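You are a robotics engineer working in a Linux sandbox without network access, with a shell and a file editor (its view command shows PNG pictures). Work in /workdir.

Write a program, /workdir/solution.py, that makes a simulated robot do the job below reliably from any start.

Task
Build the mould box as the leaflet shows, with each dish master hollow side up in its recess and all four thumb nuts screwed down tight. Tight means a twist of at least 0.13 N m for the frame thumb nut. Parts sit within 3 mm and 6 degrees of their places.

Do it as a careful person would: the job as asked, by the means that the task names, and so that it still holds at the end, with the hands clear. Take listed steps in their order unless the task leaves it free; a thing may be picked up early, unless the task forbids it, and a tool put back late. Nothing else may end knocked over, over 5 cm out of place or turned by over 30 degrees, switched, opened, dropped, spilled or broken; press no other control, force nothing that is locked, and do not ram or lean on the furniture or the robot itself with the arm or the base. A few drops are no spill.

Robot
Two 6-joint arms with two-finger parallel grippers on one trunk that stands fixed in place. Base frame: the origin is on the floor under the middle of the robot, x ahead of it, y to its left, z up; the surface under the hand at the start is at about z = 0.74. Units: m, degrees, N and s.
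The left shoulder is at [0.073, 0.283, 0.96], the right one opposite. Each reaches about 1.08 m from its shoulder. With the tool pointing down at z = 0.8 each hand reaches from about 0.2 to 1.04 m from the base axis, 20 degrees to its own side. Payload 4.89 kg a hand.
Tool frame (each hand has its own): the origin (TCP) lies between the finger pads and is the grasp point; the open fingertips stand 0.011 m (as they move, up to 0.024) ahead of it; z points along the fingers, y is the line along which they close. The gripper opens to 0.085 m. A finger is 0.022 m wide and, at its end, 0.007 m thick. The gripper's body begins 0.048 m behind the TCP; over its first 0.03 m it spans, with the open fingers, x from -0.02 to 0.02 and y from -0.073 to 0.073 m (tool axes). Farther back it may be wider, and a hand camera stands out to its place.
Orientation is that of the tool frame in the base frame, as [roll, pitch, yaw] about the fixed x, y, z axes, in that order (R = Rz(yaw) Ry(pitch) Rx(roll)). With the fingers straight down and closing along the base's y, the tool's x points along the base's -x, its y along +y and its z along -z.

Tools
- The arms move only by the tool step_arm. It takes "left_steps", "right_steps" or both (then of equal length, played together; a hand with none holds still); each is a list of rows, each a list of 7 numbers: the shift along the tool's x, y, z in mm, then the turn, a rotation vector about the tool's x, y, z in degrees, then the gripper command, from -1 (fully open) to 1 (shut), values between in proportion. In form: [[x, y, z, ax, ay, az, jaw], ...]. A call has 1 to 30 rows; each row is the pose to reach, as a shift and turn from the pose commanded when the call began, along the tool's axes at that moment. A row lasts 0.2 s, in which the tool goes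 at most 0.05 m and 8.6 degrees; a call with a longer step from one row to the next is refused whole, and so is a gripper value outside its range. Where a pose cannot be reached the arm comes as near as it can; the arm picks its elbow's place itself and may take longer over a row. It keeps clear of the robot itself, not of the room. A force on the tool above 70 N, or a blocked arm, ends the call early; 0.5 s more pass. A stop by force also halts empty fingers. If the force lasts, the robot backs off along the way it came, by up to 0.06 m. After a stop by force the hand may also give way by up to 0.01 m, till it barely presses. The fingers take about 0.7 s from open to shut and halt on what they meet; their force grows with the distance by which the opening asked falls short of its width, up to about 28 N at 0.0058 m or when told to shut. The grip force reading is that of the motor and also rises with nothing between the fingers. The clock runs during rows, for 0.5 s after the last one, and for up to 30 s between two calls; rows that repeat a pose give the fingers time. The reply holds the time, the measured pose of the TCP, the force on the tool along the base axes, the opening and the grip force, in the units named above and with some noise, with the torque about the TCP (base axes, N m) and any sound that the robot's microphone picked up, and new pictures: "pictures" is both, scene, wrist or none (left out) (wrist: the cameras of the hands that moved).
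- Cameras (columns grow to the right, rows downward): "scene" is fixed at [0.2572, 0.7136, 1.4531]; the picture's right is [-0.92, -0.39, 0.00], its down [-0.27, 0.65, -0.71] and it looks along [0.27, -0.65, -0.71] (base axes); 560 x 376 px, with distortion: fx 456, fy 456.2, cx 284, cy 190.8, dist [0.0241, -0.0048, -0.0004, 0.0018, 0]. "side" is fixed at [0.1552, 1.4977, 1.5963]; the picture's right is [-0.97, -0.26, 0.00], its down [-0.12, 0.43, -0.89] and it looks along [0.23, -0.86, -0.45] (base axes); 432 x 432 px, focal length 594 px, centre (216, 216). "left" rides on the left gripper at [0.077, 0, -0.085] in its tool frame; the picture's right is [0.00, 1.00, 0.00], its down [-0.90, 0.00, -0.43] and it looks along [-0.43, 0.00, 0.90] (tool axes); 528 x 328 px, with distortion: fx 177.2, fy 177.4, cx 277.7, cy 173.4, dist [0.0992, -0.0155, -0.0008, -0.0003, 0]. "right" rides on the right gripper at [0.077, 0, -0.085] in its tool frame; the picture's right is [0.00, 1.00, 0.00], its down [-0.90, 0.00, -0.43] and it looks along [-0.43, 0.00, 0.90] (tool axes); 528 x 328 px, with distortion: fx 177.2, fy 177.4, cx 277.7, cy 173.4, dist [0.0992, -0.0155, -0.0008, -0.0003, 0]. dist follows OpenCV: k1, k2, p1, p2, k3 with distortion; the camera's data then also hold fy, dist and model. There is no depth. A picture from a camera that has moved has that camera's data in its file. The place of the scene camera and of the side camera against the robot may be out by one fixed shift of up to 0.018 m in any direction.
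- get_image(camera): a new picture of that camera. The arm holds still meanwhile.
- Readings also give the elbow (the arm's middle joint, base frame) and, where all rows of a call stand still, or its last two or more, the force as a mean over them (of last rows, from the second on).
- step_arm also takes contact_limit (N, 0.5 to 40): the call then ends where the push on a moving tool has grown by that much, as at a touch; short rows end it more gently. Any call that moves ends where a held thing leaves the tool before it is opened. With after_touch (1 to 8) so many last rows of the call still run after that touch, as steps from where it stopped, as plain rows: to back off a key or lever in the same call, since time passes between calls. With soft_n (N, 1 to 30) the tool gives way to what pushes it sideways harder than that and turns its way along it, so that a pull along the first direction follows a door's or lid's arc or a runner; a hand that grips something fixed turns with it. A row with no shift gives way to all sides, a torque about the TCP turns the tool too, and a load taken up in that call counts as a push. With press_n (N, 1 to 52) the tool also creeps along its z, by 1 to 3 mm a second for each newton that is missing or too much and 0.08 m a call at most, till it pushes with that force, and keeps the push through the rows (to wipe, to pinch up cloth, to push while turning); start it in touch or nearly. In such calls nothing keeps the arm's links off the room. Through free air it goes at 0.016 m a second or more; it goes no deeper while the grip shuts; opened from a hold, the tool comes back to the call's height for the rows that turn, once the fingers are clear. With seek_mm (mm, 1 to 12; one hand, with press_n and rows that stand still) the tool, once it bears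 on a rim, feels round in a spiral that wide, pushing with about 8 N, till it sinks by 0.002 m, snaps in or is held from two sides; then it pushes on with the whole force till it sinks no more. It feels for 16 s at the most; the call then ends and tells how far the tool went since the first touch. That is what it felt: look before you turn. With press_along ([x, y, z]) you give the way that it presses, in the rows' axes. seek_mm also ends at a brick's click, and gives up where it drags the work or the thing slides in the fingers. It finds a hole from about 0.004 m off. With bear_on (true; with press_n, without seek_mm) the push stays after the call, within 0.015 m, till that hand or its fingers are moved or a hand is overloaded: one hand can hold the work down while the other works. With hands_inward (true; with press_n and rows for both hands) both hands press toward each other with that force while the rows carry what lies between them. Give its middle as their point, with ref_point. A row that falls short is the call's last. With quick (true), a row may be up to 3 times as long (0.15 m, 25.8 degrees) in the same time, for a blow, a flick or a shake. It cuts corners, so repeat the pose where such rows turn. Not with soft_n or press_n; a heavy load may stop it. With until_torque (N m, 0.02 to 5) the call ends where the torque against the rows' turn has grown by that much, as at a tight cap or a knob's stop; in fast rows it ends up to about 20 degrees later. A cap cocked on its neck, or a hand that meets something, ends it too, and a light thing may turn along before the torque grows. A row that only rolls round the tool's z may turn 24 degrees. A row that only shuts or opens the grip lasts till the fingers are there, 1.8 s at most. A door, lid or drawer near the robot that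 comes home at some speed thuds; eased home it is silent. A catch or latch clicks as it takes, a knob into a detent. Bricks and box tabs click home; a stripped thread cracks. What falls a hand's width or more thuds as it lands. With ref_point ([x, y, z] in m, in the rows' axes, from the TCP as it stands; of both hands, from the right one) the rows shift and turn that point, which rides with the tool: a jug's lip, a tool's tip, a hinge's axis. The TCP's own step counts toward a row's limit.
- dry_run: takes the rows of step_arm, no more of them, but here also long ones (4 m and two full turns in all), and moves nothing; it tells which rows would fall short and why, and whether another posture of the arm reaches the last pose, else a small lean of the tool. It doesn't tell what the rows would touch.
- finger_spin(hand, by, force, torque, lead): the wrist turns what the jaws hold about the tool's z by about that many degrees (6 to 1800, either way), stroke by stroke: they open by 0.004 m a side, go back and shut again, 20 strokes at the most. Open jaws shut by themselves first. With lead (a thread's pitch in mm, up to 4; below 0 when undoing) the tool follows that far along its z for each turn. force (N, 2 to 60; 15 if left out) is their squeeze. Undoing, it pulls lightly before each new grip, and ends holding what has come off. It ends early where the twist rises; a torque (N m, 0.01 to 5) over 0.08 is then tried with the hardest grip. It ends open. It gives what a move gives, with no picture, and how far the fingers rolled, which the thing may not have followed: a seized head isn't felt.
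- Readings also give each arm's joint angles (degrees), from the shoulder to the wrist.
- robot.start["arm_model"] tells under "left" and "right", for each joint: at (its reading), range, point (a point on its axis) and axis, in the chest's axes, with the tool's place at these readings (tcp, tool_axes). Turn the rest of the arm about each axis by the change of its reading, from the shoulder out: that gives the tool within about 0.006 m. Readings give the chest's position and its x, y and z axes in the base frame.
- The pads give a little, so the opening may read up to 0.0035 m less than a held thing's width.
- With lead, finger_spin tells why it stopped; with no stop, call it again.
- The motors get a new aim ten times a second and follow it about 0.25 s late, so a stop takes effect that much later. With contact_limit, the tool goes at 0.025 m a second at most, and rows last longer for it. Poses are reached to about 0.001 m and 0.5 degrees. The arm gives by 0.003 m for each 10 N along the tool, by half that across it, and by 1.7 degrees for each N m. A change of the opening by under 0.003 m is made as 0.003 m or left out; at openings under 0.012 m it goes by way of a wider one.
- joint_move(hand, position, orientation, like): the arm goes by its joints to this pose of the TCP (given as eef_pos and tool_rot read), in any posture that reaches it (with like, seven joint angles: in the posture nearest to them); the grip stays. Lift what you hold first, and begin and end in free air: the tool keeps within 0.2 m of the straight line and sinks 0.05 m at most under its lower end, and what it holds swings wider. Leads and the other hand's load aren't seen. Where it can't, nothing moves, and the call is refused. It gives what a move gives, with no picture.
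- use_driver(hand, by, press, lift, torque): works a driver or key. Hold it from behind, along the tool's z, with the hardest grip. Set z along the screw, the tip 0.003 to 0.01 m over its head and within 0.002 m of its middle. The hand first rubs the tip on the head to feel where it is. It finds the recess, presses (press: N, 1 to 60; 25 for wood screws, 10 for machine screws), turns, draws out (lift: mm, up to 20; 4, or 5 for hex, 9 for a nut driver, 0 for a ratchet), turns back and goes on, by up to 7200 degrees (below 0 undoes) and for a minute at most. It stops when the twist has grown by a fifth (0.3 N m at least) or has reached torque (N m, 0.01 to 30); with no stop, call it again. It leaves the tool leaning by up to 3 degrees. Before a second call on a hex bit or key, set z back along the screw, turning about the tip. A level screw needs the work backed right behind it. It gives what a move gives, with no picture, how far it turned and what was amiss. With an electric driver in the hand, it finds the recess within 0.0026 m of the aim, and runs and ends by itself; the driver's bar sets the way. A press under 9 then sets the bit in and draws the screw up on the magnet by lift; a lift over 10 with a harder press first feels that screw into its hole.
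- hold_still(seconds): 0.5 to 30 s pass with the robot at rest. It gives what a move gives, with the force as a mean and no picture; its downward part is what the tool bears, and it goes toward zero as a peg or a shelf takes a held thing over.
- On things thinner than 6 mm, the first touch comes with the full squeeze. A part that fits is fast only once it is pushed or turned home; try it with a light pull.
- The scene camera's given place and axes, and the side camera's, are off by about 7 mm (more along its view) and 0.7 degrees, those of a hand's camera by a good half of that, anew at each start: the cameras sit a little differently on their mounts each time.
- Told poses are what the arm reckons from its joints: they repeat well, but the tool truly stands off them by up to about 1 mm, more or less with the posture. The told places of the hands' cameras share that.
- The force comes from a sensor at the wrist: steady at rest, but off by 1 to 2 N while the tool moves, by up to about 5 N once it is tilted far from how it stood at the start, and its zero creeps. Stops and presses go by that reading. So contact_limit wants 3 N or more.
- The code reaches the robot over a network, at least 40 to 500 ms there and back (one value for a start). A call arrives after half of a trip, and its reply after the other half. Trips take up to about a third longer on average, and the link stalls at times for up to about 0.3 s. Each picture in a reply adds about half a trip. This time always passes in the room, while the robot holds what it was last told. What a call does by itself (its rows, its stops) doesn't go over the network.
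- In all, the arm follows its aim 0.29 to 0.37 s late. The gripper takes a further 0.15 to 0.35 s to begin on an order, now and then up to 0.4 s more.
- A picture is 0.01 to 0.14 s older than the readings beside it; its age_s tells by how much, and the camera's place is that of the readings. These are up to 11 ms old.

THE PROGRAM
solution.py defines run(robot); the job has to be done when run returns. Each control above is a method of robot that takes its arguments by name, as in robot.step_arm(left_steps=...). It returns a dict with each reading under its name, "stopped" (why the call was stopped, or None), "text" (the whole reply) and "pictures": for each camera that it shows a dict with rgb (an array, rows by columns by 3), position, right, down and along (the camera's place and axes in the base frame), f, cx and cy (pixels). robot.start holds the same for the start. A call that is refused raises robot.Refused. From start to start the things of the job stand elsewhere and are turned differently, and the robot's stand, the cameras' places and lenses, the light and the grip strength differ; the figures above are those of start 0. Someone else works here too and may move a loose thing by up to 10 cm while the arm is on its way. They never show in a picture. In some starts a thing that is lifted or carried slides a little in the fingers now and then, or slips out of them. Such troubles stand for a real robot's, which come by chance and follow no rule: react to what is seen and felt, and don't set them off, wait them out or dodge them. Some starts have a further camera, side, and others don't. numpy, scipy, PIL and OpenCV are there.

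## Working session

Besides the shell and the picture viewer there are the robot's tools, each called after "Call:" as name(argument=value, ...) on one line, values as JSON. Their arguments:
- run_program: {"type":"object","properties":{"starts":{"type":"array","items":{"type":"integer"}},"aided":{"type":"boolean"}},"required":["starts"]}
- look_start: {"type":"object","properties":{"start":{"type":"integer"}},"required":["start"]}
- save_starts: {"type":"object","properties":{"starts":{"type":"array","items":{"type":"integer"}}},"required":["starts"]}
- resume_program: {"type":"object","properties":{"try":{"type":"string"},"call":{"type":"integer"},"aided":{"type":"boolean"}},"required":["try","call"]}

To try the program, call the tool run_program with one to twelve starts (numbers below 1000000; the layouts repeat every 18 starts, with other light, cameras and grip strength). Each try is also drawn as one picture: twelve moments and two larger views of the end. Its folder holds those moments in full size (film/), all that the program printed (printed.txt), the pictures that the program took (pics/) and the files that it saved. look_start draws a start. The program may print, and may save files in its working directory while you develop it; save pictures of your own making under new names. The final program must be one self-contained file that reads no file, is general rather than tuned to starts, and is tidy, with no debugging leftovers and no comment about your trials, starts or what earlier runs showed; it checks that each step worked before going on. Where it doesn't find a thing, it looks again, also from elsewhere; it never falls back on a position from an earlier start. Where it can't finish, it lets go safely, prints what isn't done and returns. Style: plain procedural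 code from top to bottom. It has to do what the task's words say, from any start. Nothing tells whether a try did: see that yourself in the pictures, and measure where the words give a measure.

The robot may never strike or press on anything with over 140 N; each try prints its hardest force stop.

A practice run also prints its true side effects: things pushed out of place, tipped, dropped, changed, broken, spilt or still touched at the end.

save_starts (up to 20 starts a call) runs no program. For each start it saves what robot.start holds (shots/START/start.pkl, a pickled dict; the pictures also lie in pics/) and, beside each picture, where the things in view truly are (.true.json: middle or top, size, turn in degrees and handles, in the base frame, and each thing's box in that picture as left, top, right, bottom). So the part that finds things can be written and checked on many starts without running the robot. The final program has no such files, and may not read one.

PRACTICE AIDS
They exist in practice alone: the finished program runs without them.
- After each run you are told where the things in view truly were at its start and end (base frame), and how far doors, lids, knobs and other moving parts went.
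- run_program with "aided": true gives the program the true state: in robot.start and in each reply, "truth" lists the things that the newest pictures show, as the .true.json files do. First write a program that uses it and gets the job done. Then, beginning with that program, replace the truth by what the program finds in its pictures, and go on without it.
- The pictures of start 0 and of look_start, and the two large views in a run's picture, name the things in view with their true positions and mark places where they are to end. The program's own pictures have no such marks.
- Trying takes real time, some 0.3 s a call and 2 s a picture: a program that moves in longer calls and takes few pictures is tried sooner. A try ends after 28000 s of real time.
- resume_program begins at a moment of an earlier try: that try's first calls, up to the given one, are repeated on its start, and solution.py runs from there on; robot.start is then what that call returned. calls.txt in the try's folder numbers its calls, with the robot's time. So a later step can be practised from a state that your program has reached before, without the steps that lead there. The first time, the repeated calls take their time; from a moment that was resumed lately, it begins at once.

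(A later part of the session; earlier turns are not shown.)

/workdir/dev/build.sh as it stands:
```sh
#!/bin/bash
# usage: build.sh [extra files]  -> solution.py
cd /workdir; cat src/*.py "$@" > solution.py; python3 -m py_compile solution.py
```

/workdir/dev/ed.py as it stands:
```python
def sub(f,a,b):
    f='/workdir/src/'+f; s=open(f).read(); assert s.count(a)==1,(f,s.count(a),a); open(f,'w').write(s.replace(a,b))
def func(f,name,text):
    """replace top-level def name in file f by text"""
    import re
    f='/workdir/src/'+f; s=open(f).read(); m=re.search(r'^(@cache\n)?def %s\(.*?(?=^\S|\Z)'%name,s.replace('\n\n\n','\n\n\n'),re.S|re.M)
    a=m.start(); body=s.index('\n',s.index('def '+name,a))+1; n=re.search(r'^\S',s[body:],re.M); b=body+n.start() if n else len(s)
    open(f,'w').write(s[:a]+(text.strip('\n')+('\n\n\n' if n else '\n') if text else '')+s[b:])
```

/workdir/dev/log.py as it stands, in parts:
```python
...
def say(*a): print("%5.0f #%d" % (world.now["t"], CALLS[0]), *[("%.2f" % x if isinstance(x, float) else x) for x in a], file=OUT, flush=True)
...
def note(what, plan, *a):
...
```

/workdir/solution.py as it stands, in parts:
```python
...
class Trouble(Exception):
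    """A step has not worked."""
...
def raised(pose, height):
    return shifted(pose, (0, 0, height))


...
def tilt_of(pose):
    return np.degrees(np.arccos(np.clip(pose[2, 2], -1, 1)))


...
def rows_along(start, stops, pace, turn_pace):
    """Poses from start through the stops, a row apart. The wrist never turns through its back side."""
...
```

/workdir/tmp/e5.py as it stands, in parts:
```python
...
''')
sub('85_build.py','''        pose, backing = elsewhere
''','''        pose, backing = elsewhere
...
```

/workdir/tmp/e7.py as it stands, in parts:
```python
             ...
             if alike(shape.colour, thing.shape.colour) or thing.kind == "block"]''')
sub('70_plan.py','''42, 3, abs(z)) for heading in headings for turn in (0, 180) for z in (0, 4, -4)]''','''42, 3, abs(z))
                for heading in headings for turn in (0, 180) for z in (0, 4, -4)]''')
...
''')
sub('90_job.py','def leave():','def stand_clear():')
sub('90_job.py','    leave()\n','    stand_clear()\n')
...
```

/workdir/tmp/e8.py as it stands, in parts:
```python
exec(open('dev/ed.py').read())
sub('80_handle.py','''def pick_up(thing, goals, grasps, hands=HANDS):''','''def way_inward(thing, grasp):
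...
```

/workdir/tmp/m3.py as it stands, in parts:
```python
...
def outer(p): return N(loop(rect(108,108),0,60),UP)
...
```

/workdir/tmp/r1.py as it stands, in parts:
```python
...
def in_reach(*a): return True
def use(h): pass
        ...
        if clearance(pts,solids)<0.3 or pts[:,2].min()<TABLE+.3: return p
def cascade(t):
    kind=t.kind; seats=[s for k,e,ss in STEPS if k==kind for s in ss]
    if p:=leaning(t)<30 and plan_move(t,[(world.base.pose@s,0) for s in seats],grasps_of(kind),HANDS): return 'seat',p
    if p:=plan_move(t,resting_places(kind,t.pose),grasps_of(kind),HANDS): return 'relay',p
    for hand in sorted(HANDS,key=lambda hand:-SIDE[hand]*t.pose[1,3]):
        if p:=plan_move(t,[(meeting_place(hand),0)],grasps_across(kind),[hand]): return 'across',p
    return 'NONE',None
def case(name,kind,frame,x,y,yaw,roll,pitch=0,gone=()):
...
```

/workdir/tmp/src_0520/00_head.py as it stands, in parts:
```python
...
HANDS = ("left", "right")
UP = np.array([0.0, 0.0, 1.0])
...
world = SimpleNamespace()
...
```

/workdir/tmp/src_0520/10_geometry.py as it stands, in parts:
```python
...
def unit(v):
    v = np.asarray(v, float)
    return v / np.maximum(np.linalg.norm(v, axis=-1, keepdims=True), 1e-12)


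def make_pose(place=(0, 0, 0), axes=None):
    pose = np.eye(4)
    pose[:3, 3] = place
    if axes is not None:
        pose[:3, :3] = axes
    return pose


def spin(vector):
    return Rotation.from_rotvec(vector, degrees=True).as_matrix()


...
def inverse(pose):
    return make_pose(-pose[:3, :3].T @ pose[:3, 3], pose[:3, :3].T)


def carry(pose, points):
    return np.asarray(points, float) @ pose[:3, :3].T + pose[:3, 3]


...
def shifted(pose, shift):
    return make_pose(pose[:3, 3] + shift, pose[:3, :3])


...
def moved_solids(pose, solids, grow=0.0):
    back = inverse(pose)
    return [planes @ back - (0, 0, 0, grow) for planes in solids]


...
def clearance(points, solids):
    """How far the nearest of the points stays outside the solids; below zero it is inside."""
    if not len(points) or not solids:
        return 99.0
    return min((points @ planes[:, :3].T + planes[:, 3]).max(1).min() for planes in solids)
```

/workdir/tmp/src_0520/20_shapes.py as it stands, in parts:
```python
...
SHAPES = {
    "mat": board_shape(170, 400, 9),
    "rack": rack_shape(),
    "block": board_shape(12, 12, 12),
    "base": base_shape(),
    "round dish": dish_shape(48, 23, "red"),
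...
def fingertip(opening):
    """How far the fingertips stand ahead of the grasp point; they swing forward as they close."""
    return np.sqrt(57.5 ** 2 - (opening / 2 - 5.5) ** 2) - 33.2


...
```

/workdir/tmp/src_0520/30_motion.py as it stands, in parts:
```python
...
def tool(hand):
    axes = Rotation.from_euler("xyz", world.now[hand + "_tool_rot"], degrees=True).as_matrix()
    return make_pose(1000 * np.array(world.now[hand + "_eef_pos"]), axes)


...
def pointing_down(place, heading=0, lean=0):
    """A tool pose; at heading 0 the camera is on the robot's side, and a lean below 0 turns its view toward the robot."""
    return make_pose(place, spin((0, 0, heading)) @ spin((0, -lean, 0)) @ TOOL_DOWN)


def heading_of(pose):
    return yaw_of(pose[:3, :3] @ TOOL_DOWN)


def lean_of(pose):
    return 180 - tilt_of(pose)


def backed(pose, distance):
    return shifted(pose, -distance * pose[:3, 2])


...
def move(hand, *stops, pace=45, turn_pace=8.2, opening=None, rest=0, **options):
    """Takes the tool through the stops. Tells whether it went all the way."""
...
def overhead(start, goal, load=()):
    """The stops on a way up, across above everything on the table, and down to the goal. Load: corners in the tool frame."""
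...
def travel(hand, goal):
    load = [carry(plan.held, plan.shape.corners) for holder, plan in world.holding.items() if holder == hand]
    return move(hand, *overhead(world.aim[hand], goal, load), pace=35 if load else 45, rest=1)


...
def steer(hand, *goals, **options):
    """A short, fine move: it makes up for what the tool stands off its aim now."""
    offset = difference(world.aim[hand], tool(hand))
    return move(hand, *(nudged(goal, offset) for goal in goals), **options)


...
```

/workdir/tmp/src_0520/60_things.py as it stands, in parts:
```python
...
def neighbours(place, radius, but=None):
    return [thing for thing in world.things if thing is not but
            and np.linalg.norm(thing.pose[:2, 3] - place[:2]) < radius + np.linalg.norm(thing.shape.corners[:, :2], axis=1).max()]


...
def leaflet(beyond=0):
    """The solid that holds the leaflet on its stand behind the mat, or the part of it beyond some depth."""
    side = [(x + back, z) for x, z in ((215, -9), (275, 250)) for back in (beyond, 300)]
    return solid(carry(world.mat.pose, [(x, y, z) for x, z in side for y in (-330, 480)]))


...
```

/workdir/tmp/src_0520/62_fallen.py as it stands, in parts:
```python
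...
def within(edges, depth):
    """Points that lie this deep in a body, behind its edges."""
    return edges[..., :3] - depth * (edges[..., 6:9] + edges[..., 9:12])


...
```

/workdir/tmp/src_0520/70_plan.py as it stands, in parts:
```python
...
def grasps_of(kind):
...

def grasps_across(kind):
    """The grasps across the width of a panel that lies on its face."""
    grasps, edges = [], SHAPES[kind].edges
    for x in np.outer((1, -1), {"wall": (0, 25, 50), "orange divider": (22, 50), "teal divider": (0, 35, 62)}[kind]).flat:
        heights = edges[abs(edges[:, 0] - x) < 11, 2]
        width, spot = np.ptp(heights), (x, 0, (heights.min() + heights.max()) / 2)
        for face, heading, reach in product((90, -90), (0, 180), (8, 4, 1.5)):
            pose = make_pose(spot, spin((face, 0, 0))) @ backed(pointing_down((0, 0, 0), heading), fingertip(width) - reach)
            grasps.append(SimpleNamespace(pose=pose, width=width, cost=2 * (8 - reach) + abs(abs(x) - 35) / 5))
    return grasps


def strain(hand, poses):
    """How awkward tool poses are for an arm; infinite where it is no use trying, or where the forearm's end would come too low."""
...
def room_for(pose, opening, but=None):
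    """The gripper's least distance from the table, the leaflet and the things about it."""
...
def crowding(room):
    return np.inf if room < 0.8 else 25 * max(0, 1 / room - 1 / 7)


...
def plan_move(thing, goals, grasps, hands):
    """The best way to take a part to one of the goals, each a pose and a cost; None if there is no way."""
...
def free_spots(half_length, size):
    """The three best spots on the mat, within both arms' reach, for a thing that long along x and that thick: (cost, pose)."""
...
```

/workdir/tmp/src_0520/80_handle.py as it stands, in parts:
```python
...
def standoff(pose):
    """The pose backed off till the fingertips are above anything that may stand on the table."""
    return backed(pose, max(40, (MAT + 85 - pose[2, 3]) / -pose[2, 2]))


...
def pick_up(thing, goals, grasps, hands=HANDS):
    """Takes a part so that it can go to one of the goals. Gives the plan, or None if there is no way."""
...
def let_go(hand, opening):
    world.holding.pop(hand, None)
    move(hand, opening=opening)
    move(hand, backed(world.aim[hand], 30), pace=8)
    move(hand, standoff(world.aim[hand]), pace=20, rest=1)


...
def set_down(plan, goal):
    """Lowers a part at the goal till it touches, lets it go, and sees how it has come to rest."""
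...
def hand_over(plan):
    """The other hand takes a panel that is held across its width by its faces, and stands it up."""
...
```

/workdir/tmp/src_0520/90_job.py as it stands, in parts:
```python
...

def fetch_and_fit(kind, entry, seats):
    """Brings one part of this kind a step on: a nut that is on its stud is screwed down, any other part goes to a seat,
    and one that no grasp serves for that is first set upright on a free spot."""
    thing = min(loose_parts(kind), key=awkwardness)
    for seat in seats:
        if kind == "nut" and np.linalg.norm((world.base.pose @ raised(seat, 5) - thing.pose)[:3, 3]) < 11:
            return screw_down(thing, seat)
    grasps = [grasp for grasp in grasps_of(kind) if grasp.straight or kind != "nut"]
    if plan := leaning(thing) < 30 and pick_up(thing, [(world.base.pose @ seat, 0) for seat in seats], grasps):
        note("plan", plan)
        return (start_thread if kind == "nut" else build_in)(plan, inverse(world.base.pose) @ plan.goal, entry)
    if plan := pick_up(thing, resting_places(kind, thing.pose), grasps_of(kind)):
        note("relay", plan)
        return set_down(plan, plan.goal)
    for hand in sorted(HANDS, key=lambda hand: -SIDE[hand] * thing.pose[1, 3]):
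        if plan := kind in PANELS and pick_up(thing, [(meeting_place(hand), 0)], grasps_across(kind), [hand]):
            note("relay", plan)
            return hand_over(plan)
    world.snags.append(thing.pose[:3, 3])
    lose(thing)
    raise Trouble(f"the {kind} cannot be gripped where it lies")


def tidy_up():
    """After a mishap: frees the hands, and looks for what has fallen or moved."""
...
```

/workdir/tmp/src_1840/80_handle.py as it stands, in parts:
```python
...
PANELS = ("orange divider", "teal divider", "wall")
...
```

```bash
cd /workdir; cat > tmp/e1.py <<'E'
exec(open('dev/ed.py').read())
func('70_plan.py','grasps_across','''
@cache
def grasps_across(kind):
    """The grasps across the width of a panel that lies on its face."""
    grasps, edges = [], SHAPES[kind].edges
    for x in np.outer((1, -1), {"wall": (0, 25, 50), "orange divider": (22, 50), "teal divider": (0, 35, 62)}[kind]).flat:
        heights = edges[abs(edges[:, 0] - x) < 11, 2]
        width, spot = np.ptp(heights), (x, 0, (heights.min() + heights.max()) / 2)
        for face, roll, heading, reach in product((90, -90), (0, 5, -5, 10, -10), (0, 180), (8, 4, 1.5, 0)):
            pose = make_pose(spot, spin((face + roll, 0, 0))) @ backed(pointing_down((0, 0, 0), heading), fingertip(width) - reach)
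            grasps.append(SimpleNamespace(pose=pose, width=width, cost=2 * (8 - reach) + abs(abs(x) - 35) / 5 + 3 * abs(roll)))
    return grasps
''')
open('src/70_plan.py','a').write('''

def lying_places():
    """Where a panel may be laid on its face, within both arms' reach."""
    return [(spot @ make_pose((0, 0, 3), spin((roll, 0, 0))), cost) for cost, spot in free_spots(80, 30) for roll in (90, -90)]


def can_be_gripped(thing, pose):
    grasps = grasps_of(thing.kind) + (grasps_across(thing.kind) if thing.kind in PANELS else [])
    return any(room_for(pose @ grasp.pose, grasp.width + spare, thing) > 2 for grasp in grasps for spare in (11,)
               if lean_of(pose @ grasp.pose) < 45)


def pushes_for(thing):
    """The ways to push a part along one of its axes with the shut fingers: (cost, hand, tool pose behind it, shift)."""
    points, middle = carry(thing.pose, within(thing.shape.edges, 2.5)), thing.pose[:3, 3]
    others = [planes for other in neighbours(middle, 220, thing) for planes in moved_solids(other.pose, other.shape.solids)] + [leaflet()]
    for axis, distance in product(np.vstack([np.eye(3), -np.eye(3)]), (35, 65, 100)):
        along, rear = thing.pose[:3, :3] @ axis, carry(thing.pose, axis * (thing.shape.corners @ axis).min())
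        way = unit(along * (1, 1, 0))
        before, after = carry(inverse(world.mat.pose), (middle, middle + distance * way))
        if abs(along[2]) > 0.4 or after[0] < min(before[0] - 15, -150) or abs(after[1]) > 450:
            continue
        if any(clearance(points + step * way, others) < 0 for step in range(10, distance + 10, 10)):
            continue
        cost = distance / 5 + 200 * (not can_be_gripped(thing, shifted(thing.pose, distance * way)))
        for turn, aside in product((-180, -90, 0, 90, 180), (0, 7, -7)):
            heading = np.degrees(np.arctan2(way[1], way[0])) + turn
            start = backed(pointing_down(rear - 22 * way + aside * np.cross(UP, way), heading), fingertip(0) - 1)
            room = min(room_for(shifted(start, step * way), 0, thing) for step in np.linspace(0, distance + 12, 5))
            yield from ((cost + crowding(room) + abs(aside) + strain(hand, start), hand, start, (distance + 12) * way) for hand in HANDS)
''')
sub('70_plan.py','''    return any(room_for(pose @ grasp.pose, grasp.width + spare, thing) > 2 for grasp in grasps for spare in (11,)
               if lean_of(pose @ grasp.pose) < 45)''','''    return any(lean_of(pose @ grasp.pose) < 45 and room_for(pose @ grasp.pose, grasp.width + 11, thing) > 2 for grasp in grasps)''')
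open('src/80_handle.py','a').write('''

def push_clear(thing):
    """Gently pushes a part that the fingers cannot get round to where they can."""
    for cost, hand, start, shift in sorted(pushes_for(thing), key=lambda push: push[0])[:10]:
        if np.isinf(cost):
            return
        use(hand)
        if in_reach(hand, overhead(world.aim[hand], start) + [shifted(start, shift)]):
            world.opening[hand] = 0
            travel(hand, standoff(start))
            steer(hand, backed(start, 25), start, pace=5, contact_limit=4)
            if tool(hand)[2, 3] < start[2, 3] + 2:
                move(hand, shifted(world.aim[hand], shift), pace=5, contact_limit=4)
                thing.pose = shifted(thing.pose, shift)
                move(hand, shifted(world.aim[hand], -6 * unit(shift)))
            return let_go(hand, 0)
''')
sub('85_build.py' if 'def fetch_and_fit' in open('src/85_build.py').read() else '90_job.py','''            return hand_over(plan)
    world.snags.append(thing.pose[:3, 3])
''','''            return hand_over(plan)
    if plan := kind in PANELS and pick_up(thing, lying_places(), grasps_across(kind)):
        note("relay", plan)
        return set_down(plan, plan.goal)
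    world.snags.append(thing.pose[:3, 3])
    push_clear(thing)
''')
E
python3 tmp/e1.py
python3 - <<'E'
s=open('/workdir/tmp/r1.py').read()
s=s.replace("    return 'NONE',None","""    if p:=plan_move(t,lying_places(),grasps_across(kind),HANDS): return 'lying',p
    P=sorted(pushes_for(t),key=lambda p:p[0])
    if P and np.isfinite(P[0][0]):
        c,h,st,sh=P[0]; tag='push %.0f %s %s head %.0f'%(c,h,(inverse(world.rack.pose)[:3,:3]@sh).round(),heading_of(st))
        if depth<1:
            t.pose=shifted(t.pose,sh-12*unit(sh)); a,p=cascade(t,depth+1); return tag+' -> '+a,p
        return tag,None
    return 'NONE',None""").replace("def cascade(t):","def cascade(t,depth=0):")
open('/workdir/tmp/r1.py','w').write(s)
E
python3 tmp/r1.py | tail -n +2
```

```text
flat between neighbours            orange divider z 804 low 800 -> across right cost 97 lean 0 open 56 0.9s
flat in a double gap               orange divider z 768 low 764 -> across right cost 97 lean 0 open 56 1.2s
flat in double gap, at one side    orange divider z 767 low 764 -> push 22 right [ 0. 77.  0.] head -0 -> across right cost 77 lean 0 open 62 15.4s
leaning 35 on neighbour            orange divider z 785 low 764 -> push 14 right [ -0. -47.  -0.] head -0 -> relay right cost 119 lean 35 open 22 6.2s
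across tops                        orange divider z 804 low 800 -> lying right cost 78 lean 0 open 62 1.2s
rack front edge                    orange divider z 760 low 749 -> across right cost 117 lean 20 open 56 1.1s
mat edge                           orange divider z 748 low 740 -> across left cost 112 lean 12 open 56 1.2s
rack side, along                   orange divider z 777 low 764 -> across right cost 118 lean 15 open 62 1.7s
rack side, end up                  orange divider z 776 low 764 -> across right cost 82 lean 6 open 56 0.6s
base edge                          orange divider z 781 low 766 -> across left cost 109 lean 35 open 56 1.2s
flat between neighbours            orange divider z 804 low 801 -> across right cost 96 lean 0 open 56 0.7s
flat in a double gap               orange divider z 768 low 764 -> across right cost 97 lean 0 open 56 1.1s
flat in double gap, at one side    orange divider z 767 low 764 -> push 22 right [ 0. 77.  0.] head -0 -> across right cost 77 lean 0 open 62 15.9s
leaning 35 on neighbour            orange divider z 785 low 764 -> push 15 right [ -0. -77.  -0.] head -0 -> relay right cost 116 lean 35 open 22 10.9s
across tops                        orange divider z 804 low 800 -> across right cost 92 lean 0 open 62 0.9s
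rack front edge                    orange divider z 760 low 749 -> across right cost 117 lean 20 open 56 0.9s
mat edge                           orange divider z 748 low 740 -> across left cost 119 lean 12 open 62 0.9s
rack side, along                   orange divider z 777 low 764 -> across left cost 204 lean 15 open 62 0.6s
rack side, end up                  orange divider z 842 low 831 -> across right cost 82 lean 6 open 56 0.5s
base edge                          orange divider z 781 low 766 -> across right cost 156 lean 35 open 51 1.0s
flat between neighbours            teal divider   z 804 low 800 -> across right cost 94 lean 0 open 62 0.9s
flat in a double gap               teal divider   z 768 low 764 -> across right cost 94 lean 0 open 62 1.2s
flat in double gap, at one side    teal divider   z 767 low 764 -> push 16 right [ 0. 47.  0.] head -0 -> across right cost 100 lean 0 open 56 19.2s
leaning 35 on neighbour            teal divider   z 785 low 764 -> push 14 right [ -0. -47.  -0.] head -0 -> relay right cost 119 lean 35 open 22 7.4s
across tops                        teal divider   z 804 low 800 -> lying right cost 75 lean 0 open 62 1.4s
rack front edge                    teal divider   z 811 low 801 -> across right cost 94 lean 20 open 62 0.4s
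mat edge                           teal divider   z 748 low 740 -> across left cost 114 lean 7 open 62 1.4s
rack side, along                   teal divider   z 777 low 764 -> across right cost 118 lean 15 open 56 1.9s
rack side, end up                  teal divider   z 776 low 764 -> across right cost 80 lean 6 open 62 0.5s
base edge                          teal divider   z 782 low 767 -> across left cost 112 lean 35 open 56 1.1s
flat between neighbours            teal divider   z 804 low 801 -> across right cost 93 lean 0 open 62 0.8s
flat in a double gap               teal divider   z 768 low 764 -> across right cost 94 lean 0 open 62 1.1s
flat in double gap, at one side    teal divider   z 767 low 764 -> push 16 right [ 0. 47.  0.] head -0 -> across right cost 100 lean 0 open 56 17.7s
leaning 35 on neighbour            teal divider   z 785 low 764 -> push 15 right [ -0. -77.  -0.] head -0 -> relay right cost 116 lean 35 open 22 11.3s
across tops                        teal divider   z 804 low 800 -> across right cost 89 lean 0 open 56 0.8s
rack front edge                    teal divider   z 760 low 749 -> across right cost 114 lean 20 open 62 0.7s
mat edge                           teal divider   z 748 low 740 -> across left cost 116 lean 12 open 62 0.9s
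rack side, along                   teal divider   z 777 low 764 -> across left cost 209 lean 15 open 56 0.7s
rack side, end up                  teal divider   z 776 low 764 -> across right cost 80 lean 6 open 62 0.5s
base edge                          teal divider   z 781 low 766 -> across right cost 151 lean 35 open 51 0.8s
flat between neighbours            wall           z 789 low 772 -> push 13 right [ 0. 77.  0.] head -0 -> across right cost 112 lean 35 open 66 21.9s
flat in a double gap               wall           z 768 low 764 -> across right cost 101 lean 0 open 66 2.4s
flat in double gap, at one side    wall           z 767 low 764 -> push 22 right [ 0. 77.  0.] head -0 -> across right cost 77 lean 0 open 66 20.7s
leaning 35 on neighbour            wall           z 787 low 764 -> push 14 right [ -0. -47.  -0.] head -0 -> relay right cost 119 lean 35 open 22 8.3s
across tops                        wall           z 804 low 800 -> across right cost 91 lean 0 open 66 0.9s
rack front edge                    wall           z 760 low 748 -> across right cost 114 lean 20 open 66 1.7s
mat edge                           wall           z 748 low 740 -> across left cost 114 lean 7 open 66 1.8s
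rack side, along                   wall           z 778 low 765 -> across right cost 117 lean 15 open 66 2.1s
rack side, end up                  wall           z 775 low 764 -> across right cost 82 lean 6 open 66 0.5s
base edge                          wall           z 782 low 765 -> across left cost 127 lean 25 open 61 2.3s
flat between neighbours            wall           z 813 low 796 -> relay right cost 96 lean 55 open 17 0.5s
flat in a double gap               wall           z 768 low 764 -> across right cost 101 lean 0 open 66 2.5s
flat in double gap, at one side    wall           z 767 low 764 -> push 22 right [ 0. 77.  0.] head -0 -> across right cost 77 lean 0 open 66 25.4s
leaning 35 on neighbour            wall           z 786 low 764 -> push 15 right [ -0. -77.  -0.] head -0 -> relay right cost 116 lean 35 open 22 15.6s
across tops                        wall           z 804 low 800 -> across right cost 91 lean 0 open 66 0.9s
rack front edge                    wall           z 760 low 748 -> across right cost 114 lean 20 open 66 1.5s
mat edge                           wall           z 748 low 740 -> across left cost 114 lean 7 open 66 1.7s
rack side, along                   wall           z 778 low 765 -> across right cost 117 lean 15 open 66 2.0s
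rack side, end up                  wall           z 775 low 764 -> across right cost 82 lean 6 open 66 0.5s
base edge                          wall           z 782 low 765 -> across left cost 127 lean 25 open 61 1.6s
```

```bash
cd /workdir; cat > dev/paneldrop.py <<'E'

STEPS = tuple(step for step in STEPS if step[0] in PANELS + ("post",))
_hover = hover_over
def hover_over(plan, seat, entry):
    key = (plan.kind, sum(t.seat is not None for t in world.things))
    if plan.kind in PANELS and getattr(world, "dropped", None) != key:
        if not hasattr(world, "rng"): world.rng = np.random.default_rng(int(abs(world.base.pose[0, 3]) * 10) + SEED)
        hand = plan.hand; world.dropped = key
        goal = raised(plan.goal @ inverse(plan.held), entry + 25)
        rows = rows_along(world.aim[hand], overhead(world.aim[hand], goal, [carry(plan.held, plan.shape.corners)]), 35, 8.2)
        i = int(world.rng.integers(2, 8))
        aside = world.rng.uniform(0, 45) * (i > 2)
        move(hand, *rows[:i], pace=36)
        move(hand, shifted(world.aim[hand], (aside, 0, 0)))
        del world.holding[hand]
        move(hand, opening=plan.grasp.width + 5)
        world.lost_at = tool(hand)[:3, 3]
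        say("DROP", plan.kind, i, len(rows), "%.0f" % aside, world.lost_at)
        raise Trouble("dropped on purpose")
    return _hover(plan, seat, entry)
_push = push_clear
def push_clear(thing):
    before = thing.pose; say("PUSH", thing.kind, carry(inverse(world.rack.pose), before[:3, 3]), "tilt %.0f" % tilt_of(before))
    _push(thing); say("PUSHED", (thing.pose - before)[:3, 3])
SEED = 1
E
dev/build.sh dev/log.py dev/paneldrop.py; python3 -c "import ast;ast.parse(open('/workdir/solution.py').read())"
```

```text
(no output)
```

Call:
run_program(starts=[0,1,3,5,7,8,11,14], aided=true)

```text
start 0: the program crashed; ended at 426 s after 194 calls; force stops 0; side effects: none; picture: runs/033_start0/film.png
truly, at the start (base frame, m): mould box base middle [0.674, 0.005, 0.792], turned -91.0 degrees; round dish master middle [0.468, 0.208, 0.761], turned 150.0 degrees; hexagonal dish master middle [0.512, -0.094, 0.761], turned -160.0 degrees; square dish master middle [0.547, 0.379, 0.761], turned -175.0 degrees; triangular dish master middle [0.434, 0.3, 0.756], turned -171.0 degrees; orange divider middle [0.488, -0.278, 0.773], turned -91.0 degrees; teal divider middle [0.54, -0.279, 0.773], turned -91.0 degrees; grooved corner post middle [0.497, -0.158, 0.776], turned 152.0 degrees; grooved corner post middle [0.664, -0.134, 0.776], turned 40.0 degrees; grooved corner post middle [0.431, -0.239, 0.767], turned -67.0 degrees; grooved corner post middle [0.452, -0.293, 0.776], turned 89.0 degrees; wall panel middle [0.592, -0.279, 0.775], turned -91.0 degrees; wall panel middle [0.644, -0.28, 0.775], turned -91.0 degrees; wall panel middle [0.696, -0.281, 0.775], turned -91.0 degrees; wall panel middle [0.748, -0.281, 0.775], turned -91.0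 degrees; top frame middle [0.686, 0.275, 0.765], turned -91.0 degrees
truly, at the end (base frame, m): mould box base middle [0.674, 0.005, 0.792], turned -91.0 degrees; round dish master middle [0.468, 0.208, 0.761], turned 150.0 degrees; hexagonal dish master middle [0.512, -0.094, 0.761], turned -160.0 degrees; square dish master middle [0.547, 0.379, 0.761], turned -175.0 degrees; triangular dish master middle [0.433, 0.3, 0.756], turned -171.0 degrees; orange divider middle [0.542, -0.096, 0.772], turned 88.0 degrees; teal divider middle [0.54, -0.279, 0.773], turned -91.0 degrees; grooved corner post middle [0.497, -0.158, 0.776], turned 152.0 degrees; grooved corner post middle [0.664, -0.134, 0.776], turned 40.0 degrees; grooved corner post middle [0.431, -0.239, 0.767], turned -67.0 degrees; grooved corner post middle [0.452, -0.293, 0.776], turned 89.0 degrees; wall panel middle [0.592, -0.279, 0.775], turned -91.0 degrees; wall panel middle [0.644, -0.28, 0.775], turned -91.0 degrees; wall panel middle [0.696, -0.281, 0.775], turned -91.0 degrees; wall panel middle [0.748, -0.281, 0.775], turned -91.0 degrees; top frame middle [0.686, 0.275, 0.765], turned -91.0 degrees
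Trying again: dropped on purpose.
Trying again: the orange divider cannot be gripped where it lies.
Trying again: the orange divider cannot be gripped where it lies.
Trying again: the orange divider cannot be gripped where it lies.
Trying again: the orange divider cannot be gripped where it lies.
Trying again: the orange divider cannot be gripped where it lies.
Trying again: the orange divider cannot be gripped where it lies.
Trying again: the orange divider cannot be gripped where it lies.
Trying again: the orange divider cannot be gripped where it lies.
Trying again: the orange divider cannot be gripped where it lies.
Trying again: the orange divider cannot be gripped where it lies.
Traceback (most recent call last):
  File "solution.py", line 1945, in run
    try: _run(robot)
         ~~~~^^^^^^^
  File "solution.py", line 1882, in run
    build(*step)
    ~~~~~^^^^^^^
  File "solution.py", line 1848, in build
    if not (loose_parts(kind) or search(kind)):
                                 ~~~~~~^^^^^^
  File "solution.py", line 1950, in search
    if world.searches > 2: raise RuntimeError("too many searches")
                           ^^^^^^^^^^^^^^^^^^^^^^^^^^^^^^^^^^^^^^^
RuntimeError: too many searches

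start 1: the program crashed; ended at 1526 s after 718 calls; force stops 0; side effects: none; picture: runs/033_start1/film.png
truly, at the start (base frame, m): mould box base middle [0.719, -0.152, 0.792], turned -92.0 degrees; round dish master middle [0.463, 0.175, 0.76], turned 132.0 degrees; hexagonal dish master middle [0.485, 0.027, 0.761], turned -98.0 degrees; square dish master middle [0.547, 0.26, 0.761], turned 68.0 degrees; triangular dish master middle [0.544, 0.104, 0.761], turned -138.0 degrees; orange divider middle [0.498, -0.377, 0.773], turned -91.0 degrees; teal divider middle [0.55, -0.378, 0.773], turned -91.0 degrees; grooved corner post middle [0.482, -0.03, 0.776], turned 114.0 degrees; grooved corner post middle [0.618, -0.01, 0.776], turned -179.0 degrees; grooved corner post middle [0.439, -0.38, 0.767], turned -70.0 degrees; grooved corner post middle [0.467, -0.278, 0.776], turned -122.0 degrees; wall panel middle [0.602, -0.379, 0.775], turned -91.0 degrees; wall panel middle [0.654, -0.38, 0.775], turned -91.0 degrees; wall panel middle [0.706, -0.381, 0.775], turned -91.0 degrees; wall panel middle [0.758, -0.382, 0.775], turned -91.0 degrees; top frame middle [0.697, 0.174, 0.765], turned -91.0 degrees
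truly, at the end (base frame, m): mould box base middle [0.719, -0.152, 0.792], turned -92.0 degrees; round dish master middle [0.462, 0.175, 0.76], turned 132.0 degrees; hexagonal dish master middle [0.485, 0.027, 0.761], turned -98.0 degrees; square dish master middle [0.547, 0.26, 0.761], turned 68.0 degrees; triangular dish master middle [0.544, 0.104, 0.761], turned -138.0 degrees; orange divider middle [0.719, -0.152, 0.788], turned 88.0 degrees; teal divider middle [0.719, -0.152, 0.788], turned 178.0 degrees; grooved corner post middle [0.631, -0.234, 0.794], turned 87.0 degrees; grooved corner post middle [0.801, -0.24, 0.794], turned -92.0 degrees; grooved corner post middle [0.807, -0.07, 0.794], turned -92.0 degrees; grooved corner post middle [0.637, -0.064, 0.794], turned -93.0 degrees; wall panel middle [0.716, -0.237, 0.796], turned -2.0 degrees; wall panel middle [0.722, -0.067, 0.796], turned 178.0 degrees; wall panel middle [0.635, -0.15, 0.796], turned -92.0 degrees; wall panel middle [0.834, -0.39, 0.765], turned -91.0 degrees; top frame middle [0.698, 0.174, 0.765], turned -91.0 degrees
Trying again: dropped on purpose.
Trying again: dropped on purpose.
Trying again: dropped on purpose.
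Trying again: dropped on purpose.
Trying again: dropped on purpose.
Trying again: dropped on purpose.
Trying again: the grip missed the wall.
Trying again: the wall is not where it was.
Trying again: the wall is not where it was.
Traceback (most recent call last):
  File "solution.py", line 1945, in run
    try: _run(robot)
         ~~~~^^^^^^^
  File "solution.py", line 1882, in run
    build(*step)
    ~~~~~^^^^^^^
  File "solution.py", line 1848, in build
    if not (loose_parts(kind) or search(kind)):
                                 ~~~~~~^^^^^^
  File "solution.py", line 1950, in search
    if world.searches > 2: raise RuntimeError("too many searches")
                           ^^^^^^^^^^^^^^^^^^^^^^^^^^^^^^^^^^^^^^^
RuntimeError: too many searches

start 3: the program ran to its end; ended at 1276 s after 783 calls; force stops 0; side effects: none; picture: runs/033_start3/film.png
truly, at the start (base frame, m): mould box base middle [0.673, 0.052, 0.792], turned -90.0 degrees; round dish master middle [0.468, 0.333, 0.761], turned 75.0 degrees; hexagonal dish master middle [0.567, -0.103, 0.761], turned 107.0 degrees; square dish master middle [0.511, 0.446, 0.761], turned 31.0 degrees; triangular dish master middle [0.509, 0.103, 0.761], turned -148.0 degrees; orange divider middle [0.489, -0.232, 0.773], turned -90.0 degrees; teal divider middle [0.541, -0.232, 0.773], turned -90.0 degrees; grooved corner post middle [0.455, 0.031, 0.776], turned 160.0 degrees; grooved corner post middle [0.452, -0.124, 0.776], turned 53.0 degrees; grooved corner post middle [0.775, -0.101, 0.776], turned 33.0 degrees; grooved corner post middle [0.5, -0.082, 0.776], turned -90.0 degrees; wall panel middle [0.593, -0.233, 0.775], turned -90.0 degrees; wall panel middle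 [0.645, -0.233, 0.775], turned -90.0 degrees; wall panel middle [0.697, -0.234, 0.775], turned -90.0 degrees; wall panel middle [0.749, -0.234, 0.775], turned -90.0 degrees; top frame middle [0.683, 0.322, 0.765], turned -90.0 degrees
truly, at the end (base frame, m): mould box base middle [0.673, 0.052, 0.792], turned -90.0 degrees; round dish master middle [0.468, 0.333, 0.761], turned 75.0 degrees; hexagonal dish master middle [0.562, -0.104, 0.761], turned 109.0 degrees; square dish master middle [0.511, 0.446, 0.761], turned 31.0 degrees; triangular dish master middle [0.509, 0.103, 0.761], turned -148.0 degrees; orange divider middle [0.673, 0.051, 0.788], turned 89.0 degrees; teal divider middle [0.674, 0.051, 0.788], turned 179.0 degrees; grooved corner post middle [0.589, 0.138, 0.794], turned 180.0 degrees; grooved corner post middle [0.759, 0.136, 0.794], turned 89.0 degrees; grooved corner post middle [0.757, -0.034, 0.794], turned 0.0 degrees; grooved corner post middle [0.588, -0.033, 0.794], turned -91.0 degrees; wall panel middle [0.758, 0.051, 0.796], turned -91.0 degrees; wall panel middle [0.673, -0.033, 0.796], turned 180.0 degrees; wall panel middle [0.589, 0.052, 0.796], turned 90.0 degrees; wall panel middle [0.674, 0.137, 0.796], turned 179.0 degrees; top frame middle [0.683, 0.322, 0.765], turned -90.0 degrees
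Trying again: dropped on purpose.
Trying again: the orange divider has slipped out of the fingers.
Trying again: dropped on purpose.
Trying again: the grip missed the teal divider.
Trying again: the grip missed the teal divider.
Trying again: the grip missed the teal divider.
Trying again: the teal divider cannot be gripped where it lies.
Trying again: the grip missed the teal divider.
Trying again: dropped on purpose.
Trying again: dropped on purpose.
Trying again: dropped on purpose.
Trying again: the grip missed the wall.
Trying again: the wall cannot be gripped where it lies.
Trying again: dropped on purpose.
Stopped: matmul: Input operand 1 does not have enough dimensions (has 0, gufunc core with signature (n?,k),(k,m?)->(n?,m?) requires 1). Not done: tightening the nuts.

start 5: the program ran to its end; ended at 1182 s after 773 calls; force stops 0; side effects: none; picture: runs/033_start5/film.png
truly, at the start (base frame, m): mould box base middle [0.66, -0.101, 0.792], turned -86.0 degrees; round dish master middle [0.468, 0.318, 0.758], turned -24.0 degrees; hexagonal dish master middle [0.411, -0.178, 0.761], turned 106.0 degrees; square dish master middle [0.39, 0.271, 0.758], turned 0.0 degrees; triangular dish master middle [0.451, 0.111, 0.761], turned -60.0 degrees; orange divider middle [0.443, -0.38, 0.773], turned -90.0 degrees; teal divider middle [0.495, -0.379, 0.773], turned -90.0 degrees; grooved corner post middle [0.505, -0.207, 0.776], turned -18.0 degrees; grooved corner post middle [0.555, -0.272, 0.776], turned 178.0 degrees; grooved corner post middle [0.414, -0.377, 0.776], turned 94.0 degrees; grooved corner post middle [0.379, -0.03, 0.767], turned 172.0 degrees; wall panel middle [0.547, -0.379, 0.775], turned -90.0 degrees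; wall panel middle [0.599, -0.379, 0.775], turned -90.0 degrees; wall panel middle [0.651, -0.378, 0.775], turned -90.0 degrees; wall panel middle [0.703, -0.378, 0.775], turned -90.0 degrees; top frame middle [0.629, 0.176, 0.765], turned -90.0 degrees
truly, at the end (base frame, m): mould box base middle [0.66, -0.101, 0.792], turned -86.0 degrees; round dish master middle [0.468, 0.319, 0.758], turned -24.0 degrees; hexagonal dish master middle [0.411, -0.178, 0.761], turned 106.0 degrees; square dish master middle [0.39, 0.271, 0.758], turned 0.0 degrees; triangular dish master middle [0.451, 0.111, 0.761], turned -60.0 degrees; orange divider middle [0.66, -0.101, 0.788], turned 94.0 degrees; teal divider middle [0.661, -0.101, 0.788], turned 5.0 degrees; grooved corner post middle [0.57, -0.022, 0.794], turned 4.0 degrees; grooved corner post middle [0.582, -0.192, 0.794], turned 94.0 degrees; grooved corner post middle [0.752, -0.179, 0.794], turned 94.0 degrees; grooved corner post middle [0.739, -0.01, 0.794], turned -176.0 degrees; wall panel middle [0.668, -0.185, 0.796], turned 4.0 degrees; wall panel middle [0.655, -0.016, 0.796], turned 5.0 degrees; wall panel middle [0.576, -0.108, 0.796], turned -86.0 degrees; wall panel middle [0.745, -0.094, 0.796], turned 94.0 degrees; top frame middle [0.629, 0.177, 0.765], turned -90.0 degrees
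Trying again: dropped on purpose.
Trying again: the orange divider cannot be gripped where it lies.
Trying again: the orange divider has slipped out of the fingers.
Trying again: dropped on purpose.
Trying again: the teal divider has slipped out of the fingers.
Trying again: the post has slipped out of the fingers.
Trying again: dropped on purpose.
Trying again: dropped on purpose.
Trying again: the wall cannot be gripped where it lies.
Trying again: dropped on purpose.
Trying again: the wall has slipped out of the fingers.
Stopped: matmul: Input operand 1 does not have enough dimensions (has 0, gufunc core with signature (n?,k),(k,m?)->(n?,m?) requires 1). Not done: tightening the nuts.

start 7: the program crashed; ended at 1067 s after 603 calls; force stops 0; side effects: none; picture: runs/033_start7/film.png
truly, at the start (base frame, m): mould box base middle [0.532, -0.092, 0.792], turned -95.0 degrees; round dish master middle [0.387, 0.254, 0.761], turned 78.0 degrees; hexagonal dish master middle [0.321, 0.033, 0.761], turned 125.0 degrees; square dish master middle [0.353, 0.336, 0.759], turned -172.0 degrees; triangular dish master middle [0.333, 0.121, 0.761], turned -97.0 degrees; orange divider middle [0.324, -0.359, 0.773], turned -95.0 degrees; teal divider middle [0.376, -0.364, 0.773], turned -95.0 degrees; grooved corner post middle [0.403, 0.029, 0.776], turned 102.0 degrees; grooved corner post middle [0.337, -0.135, 0.776], turned -50.0 degrees; grooved corner post middle [0.514, -0.251, 0.776], turned 124.0 degrees; grooved corner post middle [0.303, -0.187, 0.776], turned 98.0 degrees; wall panel middle [0.428, -0.369, 0.775], turned -95.0 degrees; wall panel middle [0.48, -0.374, 0.775], turned -95.0 degrees; wall panel middle [0.531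, -0.379, 0.775], turned -95.0 degrees; wall panel middle [0.583, -0.383, 0.775], turned -95.0 degrees; top frame middle [0.565, 0.176, 0.765], turned -95.0 degrees
truly, at the end (base frame, m): mould box base middle [0.532, -0.092, 0.792], turned -95.0 degrees; round dish master middle [0.387, 0.254, 0.761], turned 78.0 degrees; hexagonal dish master middle [0.321, 0.033, 0.761], turned 125.0 degrees; square dish master middle [0.352, 0.336, 0.758], turned -174.0 degrees; triangular dish master middle [0.333, 0.121, 0.761], turned -97.0 degrees; orange divider middle [0.532, -0.092, 0.788], turned 85.0 degrees; teal divider middle [0.532, -0.092, 0.788], turned -5.0 degrees; grooved corner post middle [0.455, 0.0, 0.794], turned 85.0 degrees; grooved corner post middle [0.609, -0.184, 0.794], turned -95.0 degrees; grooved corner post middle [0.439, -0.169, 0.794], turned 85.0 degrees; grooved corner post middle [0.625, -0.016, 0.794], turned 85.0 degrees; wall panel middle [0.525, -0.177, 0.796], turned 175.0 degrees; wall panel middle [0.541, -0.008, 0.796], turned 174.0 degrees; wall panel middle [0.448, -0.084, 0.796], turned -95.0 degrees; wall panel middle [0.648, -0.392, 0.743], turned -95.0 degrees; top frame middle [0.565, 0.176, 0.765], turned -95.0 degrees
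Trying again: dropped on purpose.
Trying again: dropped on purpose.
Trying again: the post has slipped out of the fingers.
Trying again: dropped on purpose.
Trying again: dropped on purpose.
Trying again: dropped on purpose.
Trying again: the wall cannot be gripped where it lies.
Trying again: the wall cannot be gripped where it lies.
Trying again: the wall cannot be gripped where it lies.
Trying again: the wall cannot be gripped where it lies.
Trying again: the wall cannot be gripped where it lies.
Trying again: the wall cannot be gripped where it lies.
Traceback (most recent call last):
  File "solution.py", line 1945, in run
    try: _run(robot)
         ~~~~^^^^^^^
  File "solution.py", line 1882, in run
    build(*step)
    ~~~~~^^^^^^^
  File "solution.py", line 1848, in build
    if not (loose_parts(kind) or search(kind)):
                                 ~~~~~~^^^^^^
  File "solution.py", line 1950, in search
    if world.searches > 2: raise RuntimeError("too many searches")
                           ^^^^^^^^^^^^^^^^^^^^^^^^^^^^^^^^^^^^^^^
RuntimeError: too many searches

start 8: the program ran to its end; ended at 487 s after 173 calls; force stops 0; side effects: none; picture: runs/033_start8/film.png
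truly, at the start (base frame, m): mould box base middle [0.682, -0.03, 0.792], turned -94.0 degrees; round dish master middle [0.479, 0.371, 0.758], turned 8.0 degrees; hexagonal dish master middle [0.477, -0.024, 0.761], turned 84.0 degrees; square dish master middle [0.47, 0.308, 0.757], turned -89.0 degrees; triangular dish master middle [0.537, 0.099, 0.761], turned 51.0 degrees; orange divider middle [0.479, -0.301, 0.773], turned -94.0 degrees; teal divider middle [0.531, -0.305, 0.773], turned -94.0 degrees; grooved corner post middle [0.504, -0.189, 0.776], turned 148.0 degrees; grooved corner post middle [0.431, 0.159, 0.753], turned 88.0 degrees; grooved corner post middle [0.554, -0.181, 0.776], turned -157.0 degrees; grooved corner post middle [0.701, -0.19, 0.776], turned 49.0 degrees; wall panel middle [0.582, -0.309, 0.775], turned -94.0 degrees; wall panel middle [0.634, -0.312, 0.775], turned -94.0 degrees; wall panel middle [0.686, -0.316, 0.775], turned -94.0 degrees; wall panel middle [0.738, -0.32, 0.775], turned -94.0 degrees; top frame middle [0.71, 0.238, 0.765], turned -94.0 degrees
truly, at the end (base frame, m): mould box base middle [0.682, -0.03, 0.792], turned -94.0 degrees; round dish master middle [0.479, 0.371, 0.758], turned 8.0 degrees; hexagonal dish master middle [0.477, -0.024, 0.761], turned 84.0 degrees; square dish master middle [0.47, 0.308, 0.757], turned -89.0 degrees; triangular dish master middle [0.537, 0.099, 0.761], turned 51.0 degrees; orange divider middle [0.577, -0.218, 0.781], turned -94.0 degrees; teal divider middle [0.531, -0.305, 0.773], turned -94.0 degrees; grooved corner post middle [0.504, -0.189, 0.776], turned 148.0 degrees; grooved corner post middle [0.431, 0.159, 0.753], turned 88.0 degrees; grooved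 corner post middle [0.554, -0.181, 0.776], turned -157.0 degrees; grooved corner post middle [0.701, -0.19, 0.776], turned 49.0 degrees; wall panel middle [0.582, -0.309, 0.775], turned -94.0 degrees; wall panel middle [0.634, -0.312, 0.775], turned -94.0 degrees; wall panel middle [0.686, -0.316, 0.775], turned -94.0 degrees; wall panel middle [0.738, -0.32, 0.775], turned -94.0 degrees; top frame middle [0.71, 0.238, 0.765], turned -94.0 degrees
Trying again: dropped on purpose.
Trying again: the orange divider cannot be gripped where it lies.
Trying again: the orange divider cannot be gripped where it lies.
Trying again: the orange divider cannot be gripped where it lies.
Trying again: the orange divider cannot be gripped where it lies.
Trying again: the orange divider cannot be gripped where it lies.
Trying again: the orange divider cannot be gripped where it lies.
Trying again: the orange divider cannot be gripped where it lies.
Trying again: the orange divider cannot be gripped where it lies.
Trying again: the orange divider cannot be gripped where it lies.
Trying again: the orange divider cannot be gripped where it lies.
Trying again: the orange divider cannot be gripped where it lies.
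Trying again: the orange divider cannot be gripped where it lies.
Trying again: the orange divider cannot be gripped where it lies.
Stopped: the orange divider could not be built in. Not done: orange divider, teal divider, post, wall, tightening the nuts.

start 11: the program ran to its end; ended at 1877 s after 988 calls; force stops 2, the hardest at 70 N; side effects: none; picture: runs/033_start11/film.png
truly, at the start (base frame, m): mould box base middle [0.681, -0.061, 0.792], turned -90.0 degrees; round dish master middle [0.455, 0.222, 0.76], turned 47.0 degrees; hexagonal dish master middle [0.443, 0.004, 0.757], turned -32.0 degrees; square dish master middle [0.446, 0.343, 0.757], turned -102.0 degrees; triangular dish master middle [0.517, 0.083, 0.761], turned 7.0 degrees; orange divider middle [0.498, -0.346, 0.773], turned -90.0 degrees; teal divider middle [0.55, -0.346, 0.773], turned -90.0 degrees; grooved corner post middle [0.417, -0.048, 0.753], turned -120.0 degrees; grooved corner post middle [0.522, 0.004, 0.776], turned 93.0 degrees; grooved corner post middle [0.433, -0.184, 0.767], turned -95.0 degrees; grooved corner post middle [0.462, -0.291, 0.776], turned -11.0 degrees; wall panel middle [0.602, -0.346, 0.775], turned -90.0 degrees; wall panel middle [0.654, -0.346, 0.775], turned -90.0 degrees; wall panel middle [0.706, -0.347, 0.775], turned -90.0 degrees; wall panel middle [0.758, -0.347, 0.775], turned -90.0 degrees; top frame middle [0.69, 0.209, 0.765], turned -90.0 degrees
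truly, at the end (base frame, m): mould box base middle [0.681, -0.061, 0.792], turned -90.0 degrees; round dish master middle [0.454, 0.222, 0.759], turned 47.0 degrees; hexagonal dish master middle [0.442, 0.004, 0.757], turned -32.0 degrees; square dish master middle [0.445, 0.343, 0.757], turned -102.0 degrees; triangular dish master middle [0.517, 0.083, 0.761], turned 7.0 degrees; orange divider middle [0.681, -0.061, 0.788], turned -90.0 degrees; teal divider middle [0.681, -0.061, 0.788], turned 180.0 degrees; grooved corner post middle [0.596, -0.146, 0.794], turned -180.0 degrees; grooved corner post middle [0.765, -0.147, 0.794], turned 90.0 degrees; grooved corner post middle [0.596, 0.024, 0.794], turned -90.0 degrees; grooved corner post middle [0.767, 0.023, 0.794], turned -180.0 degrees; wall panel middle [0.68, -0.146, 0.796], turned 180.0 degrees; wall panel middle [0.766, -0.062, 0.796], turned -90.0 degrees; wall panel middle [0.595, -0.06, 0.796], turned 90.0 degrees; wall panel middle [0.681, 0.023, 0.796], turned 179.0 degrees; top frame middle [0.69, 0.209, 0.765], turned -90.0 degrees
Trying again: dropped on purpose.
Trying again: the orange divider has slipped out of the fingers.
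Trying again: dropped on purpose.
Trying again: the post has slipped out of the fingers.
Trying again: dropped on purpose.
Trying again: dropped on purpose.
Trying again: dropped on purpose.
Trying again: the wall has slipped out of the fingers.
Trying again: the wall has slipped out of the fingers.
Trying again: the grip missed the wall.
Trying again: the wall is not where it was.
Trying again: the grip missed the wall.
Trying again: the wall is not where it was.
Trying again: the grip missed the wall.
Trying again: the wall is not where it was.
Trying again: the grip missed the wall.
Trying again: the wall is not where it was.
Trying again: the grip missed the wall.
Trying again: the wall is not where it was.
Trying again: the grip missed the wall.
Trying again: the wall is not where it was.
Trying again: dropped on purpose.
Stopped: matmul: Input operand 1 does not have enough dimensions (has 0, gufunc core with signature (n?,k),(k,m?)->(n?,m?) requires 1). Not done: tightening the nuts.

start 14: the program ran to its end; ended at 1800 s after 988 calls; force stops 0; side effects: none; picture: runs/033_start14/film.png
truly, at the start (base frame, m): mould box base middle [0.626, 0.064, 0.792], turned -90.0 degrees; round dish master middle [0.415, 0.359, 0.761], turned -84.0 degrees; hexagonal dish master middle [0.397, 0.171, 0.759], turned -60.0 degrees; square dish master middle [0.424, 0.479, 0.758], turned -109.0 degrees; triangular dish master middle [0.472, 0.241, 0.761], turned -1.0 degrees; orange divider middle [0.443, -0.22, 0.773], turned -90.0 degrees; teal divider middle [0.495, -0.221, 0.773], turned -90.0 degrees; grooved corner post middle [0.386, 0.291, 0.767], turned -95.0 degrees; grooved corner post middle [0.467, 0.086, 0.776], turned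 6.0 degrees; grooved corner post middle [0.479, -0.055, 0.776], turned 61.0 degrees; grooved corner post middle [0.382, 0.042, 0.767], turned -6.0 degrees; wall panel middle [0.547, -0.221, 0.775], turned -90.0 degrees; wall panel middle [0.599, -0.221, 0.775], turned -90.0 degrees; wall panel middle [0.651, -0.221, 0.775], turned -90.0 degrees; wall panel middle [0.703, -0.222, 0.775], turned -90.0 degrees; top frame middle [0.636, 0.334, 0.765], turned -90.0 degrees
truly, at the end (base frame, m): mould box base middle [0.627, 0.064, 0.792], turned -90.0 degrees; round dish master middle [0.416, 0.359, 0.761], turned -84.0 degrees; hexagonal dish master middle [0.397, 0.171, 0.759], turned -60.0 degrees; square dish master middle [0.424, 0.48, 0.758], turned -108.0 degrees; triangular dish master middle [0.473, 0.241, 0.761], turned -1.0 degrees; orange divider middle [0.627, 0.064, 0.788], turned 90.0 degrees; teal divider middle [0.627, 0.064, 0.788], turned -180.0 degrees; grooved corner post middle [0.713, 0.148, 0.794], turned -90.0 degrees; grooved corner post middle [0.543, 0.149, 0.794], turned 0.0 degrees; grooved corner post middle [0.542, -0.021, 0.794], turned 90.0 degrees; grooved corner post middle [0.712, -0.022, 0.794], turned -1.0 degrees; wall panel middle [0.628, 0.149, 0.796], turned 0.0 degrees; wall panel middle [0.627, -0.021, 0.796], turned 180.0 degrees; wall panel middle [0.629, -0.22, 0.767], turned -90.0 degrees; wall panel middle [0.704, -0.22, 0.775], turned -90.0 degrees; top frame middle [0.636, 0.334, 0.765], turned -90.0 degrees
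Trying again: dropped on purpose.
Trying again: dropped on purpose.
Trying again: the teal divider cannot be gripped where it lies.
Trying again: dropped on purpose.
Trying again: dropped on purpose.
Trying again: dropped on purpose.
Trying again: the grip missed the wall.
Trying again: the grip missed the wall.
Trying again: the grip missed the wall.
Trying again: the grip missed the wall.
Trying again: the grip missed the wall.
Trying again: the grip missed the wall.
Trying again: the grip missed the wall.
Trying again: the grip missed the wall.
Trying again: the grip missed the wall.
Trying again: the grip missed the wall.
Trying again: the grip missed the wall.
Trying again: the grip missed the wall.
Trying again: the grip missed the wall.
Trying again: the grip missed the wall.
Trying again: the grip missed the wall.
Trying again: the grip missed the wall.
Trying again: the grip missed the wall.
Trying again: the grip missed the wall.
Trying again: the grip missed the wall.
Trying again: the grip missed the wall.
Trying again: the grip missed the wall.
Trying again: the grip missed the wall.
Trying again: the grip missed the wall.
Trying again: the grip missed the wall.
Stopped: the wall could not be built in. Not done: wall, tightening the nuts.
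```

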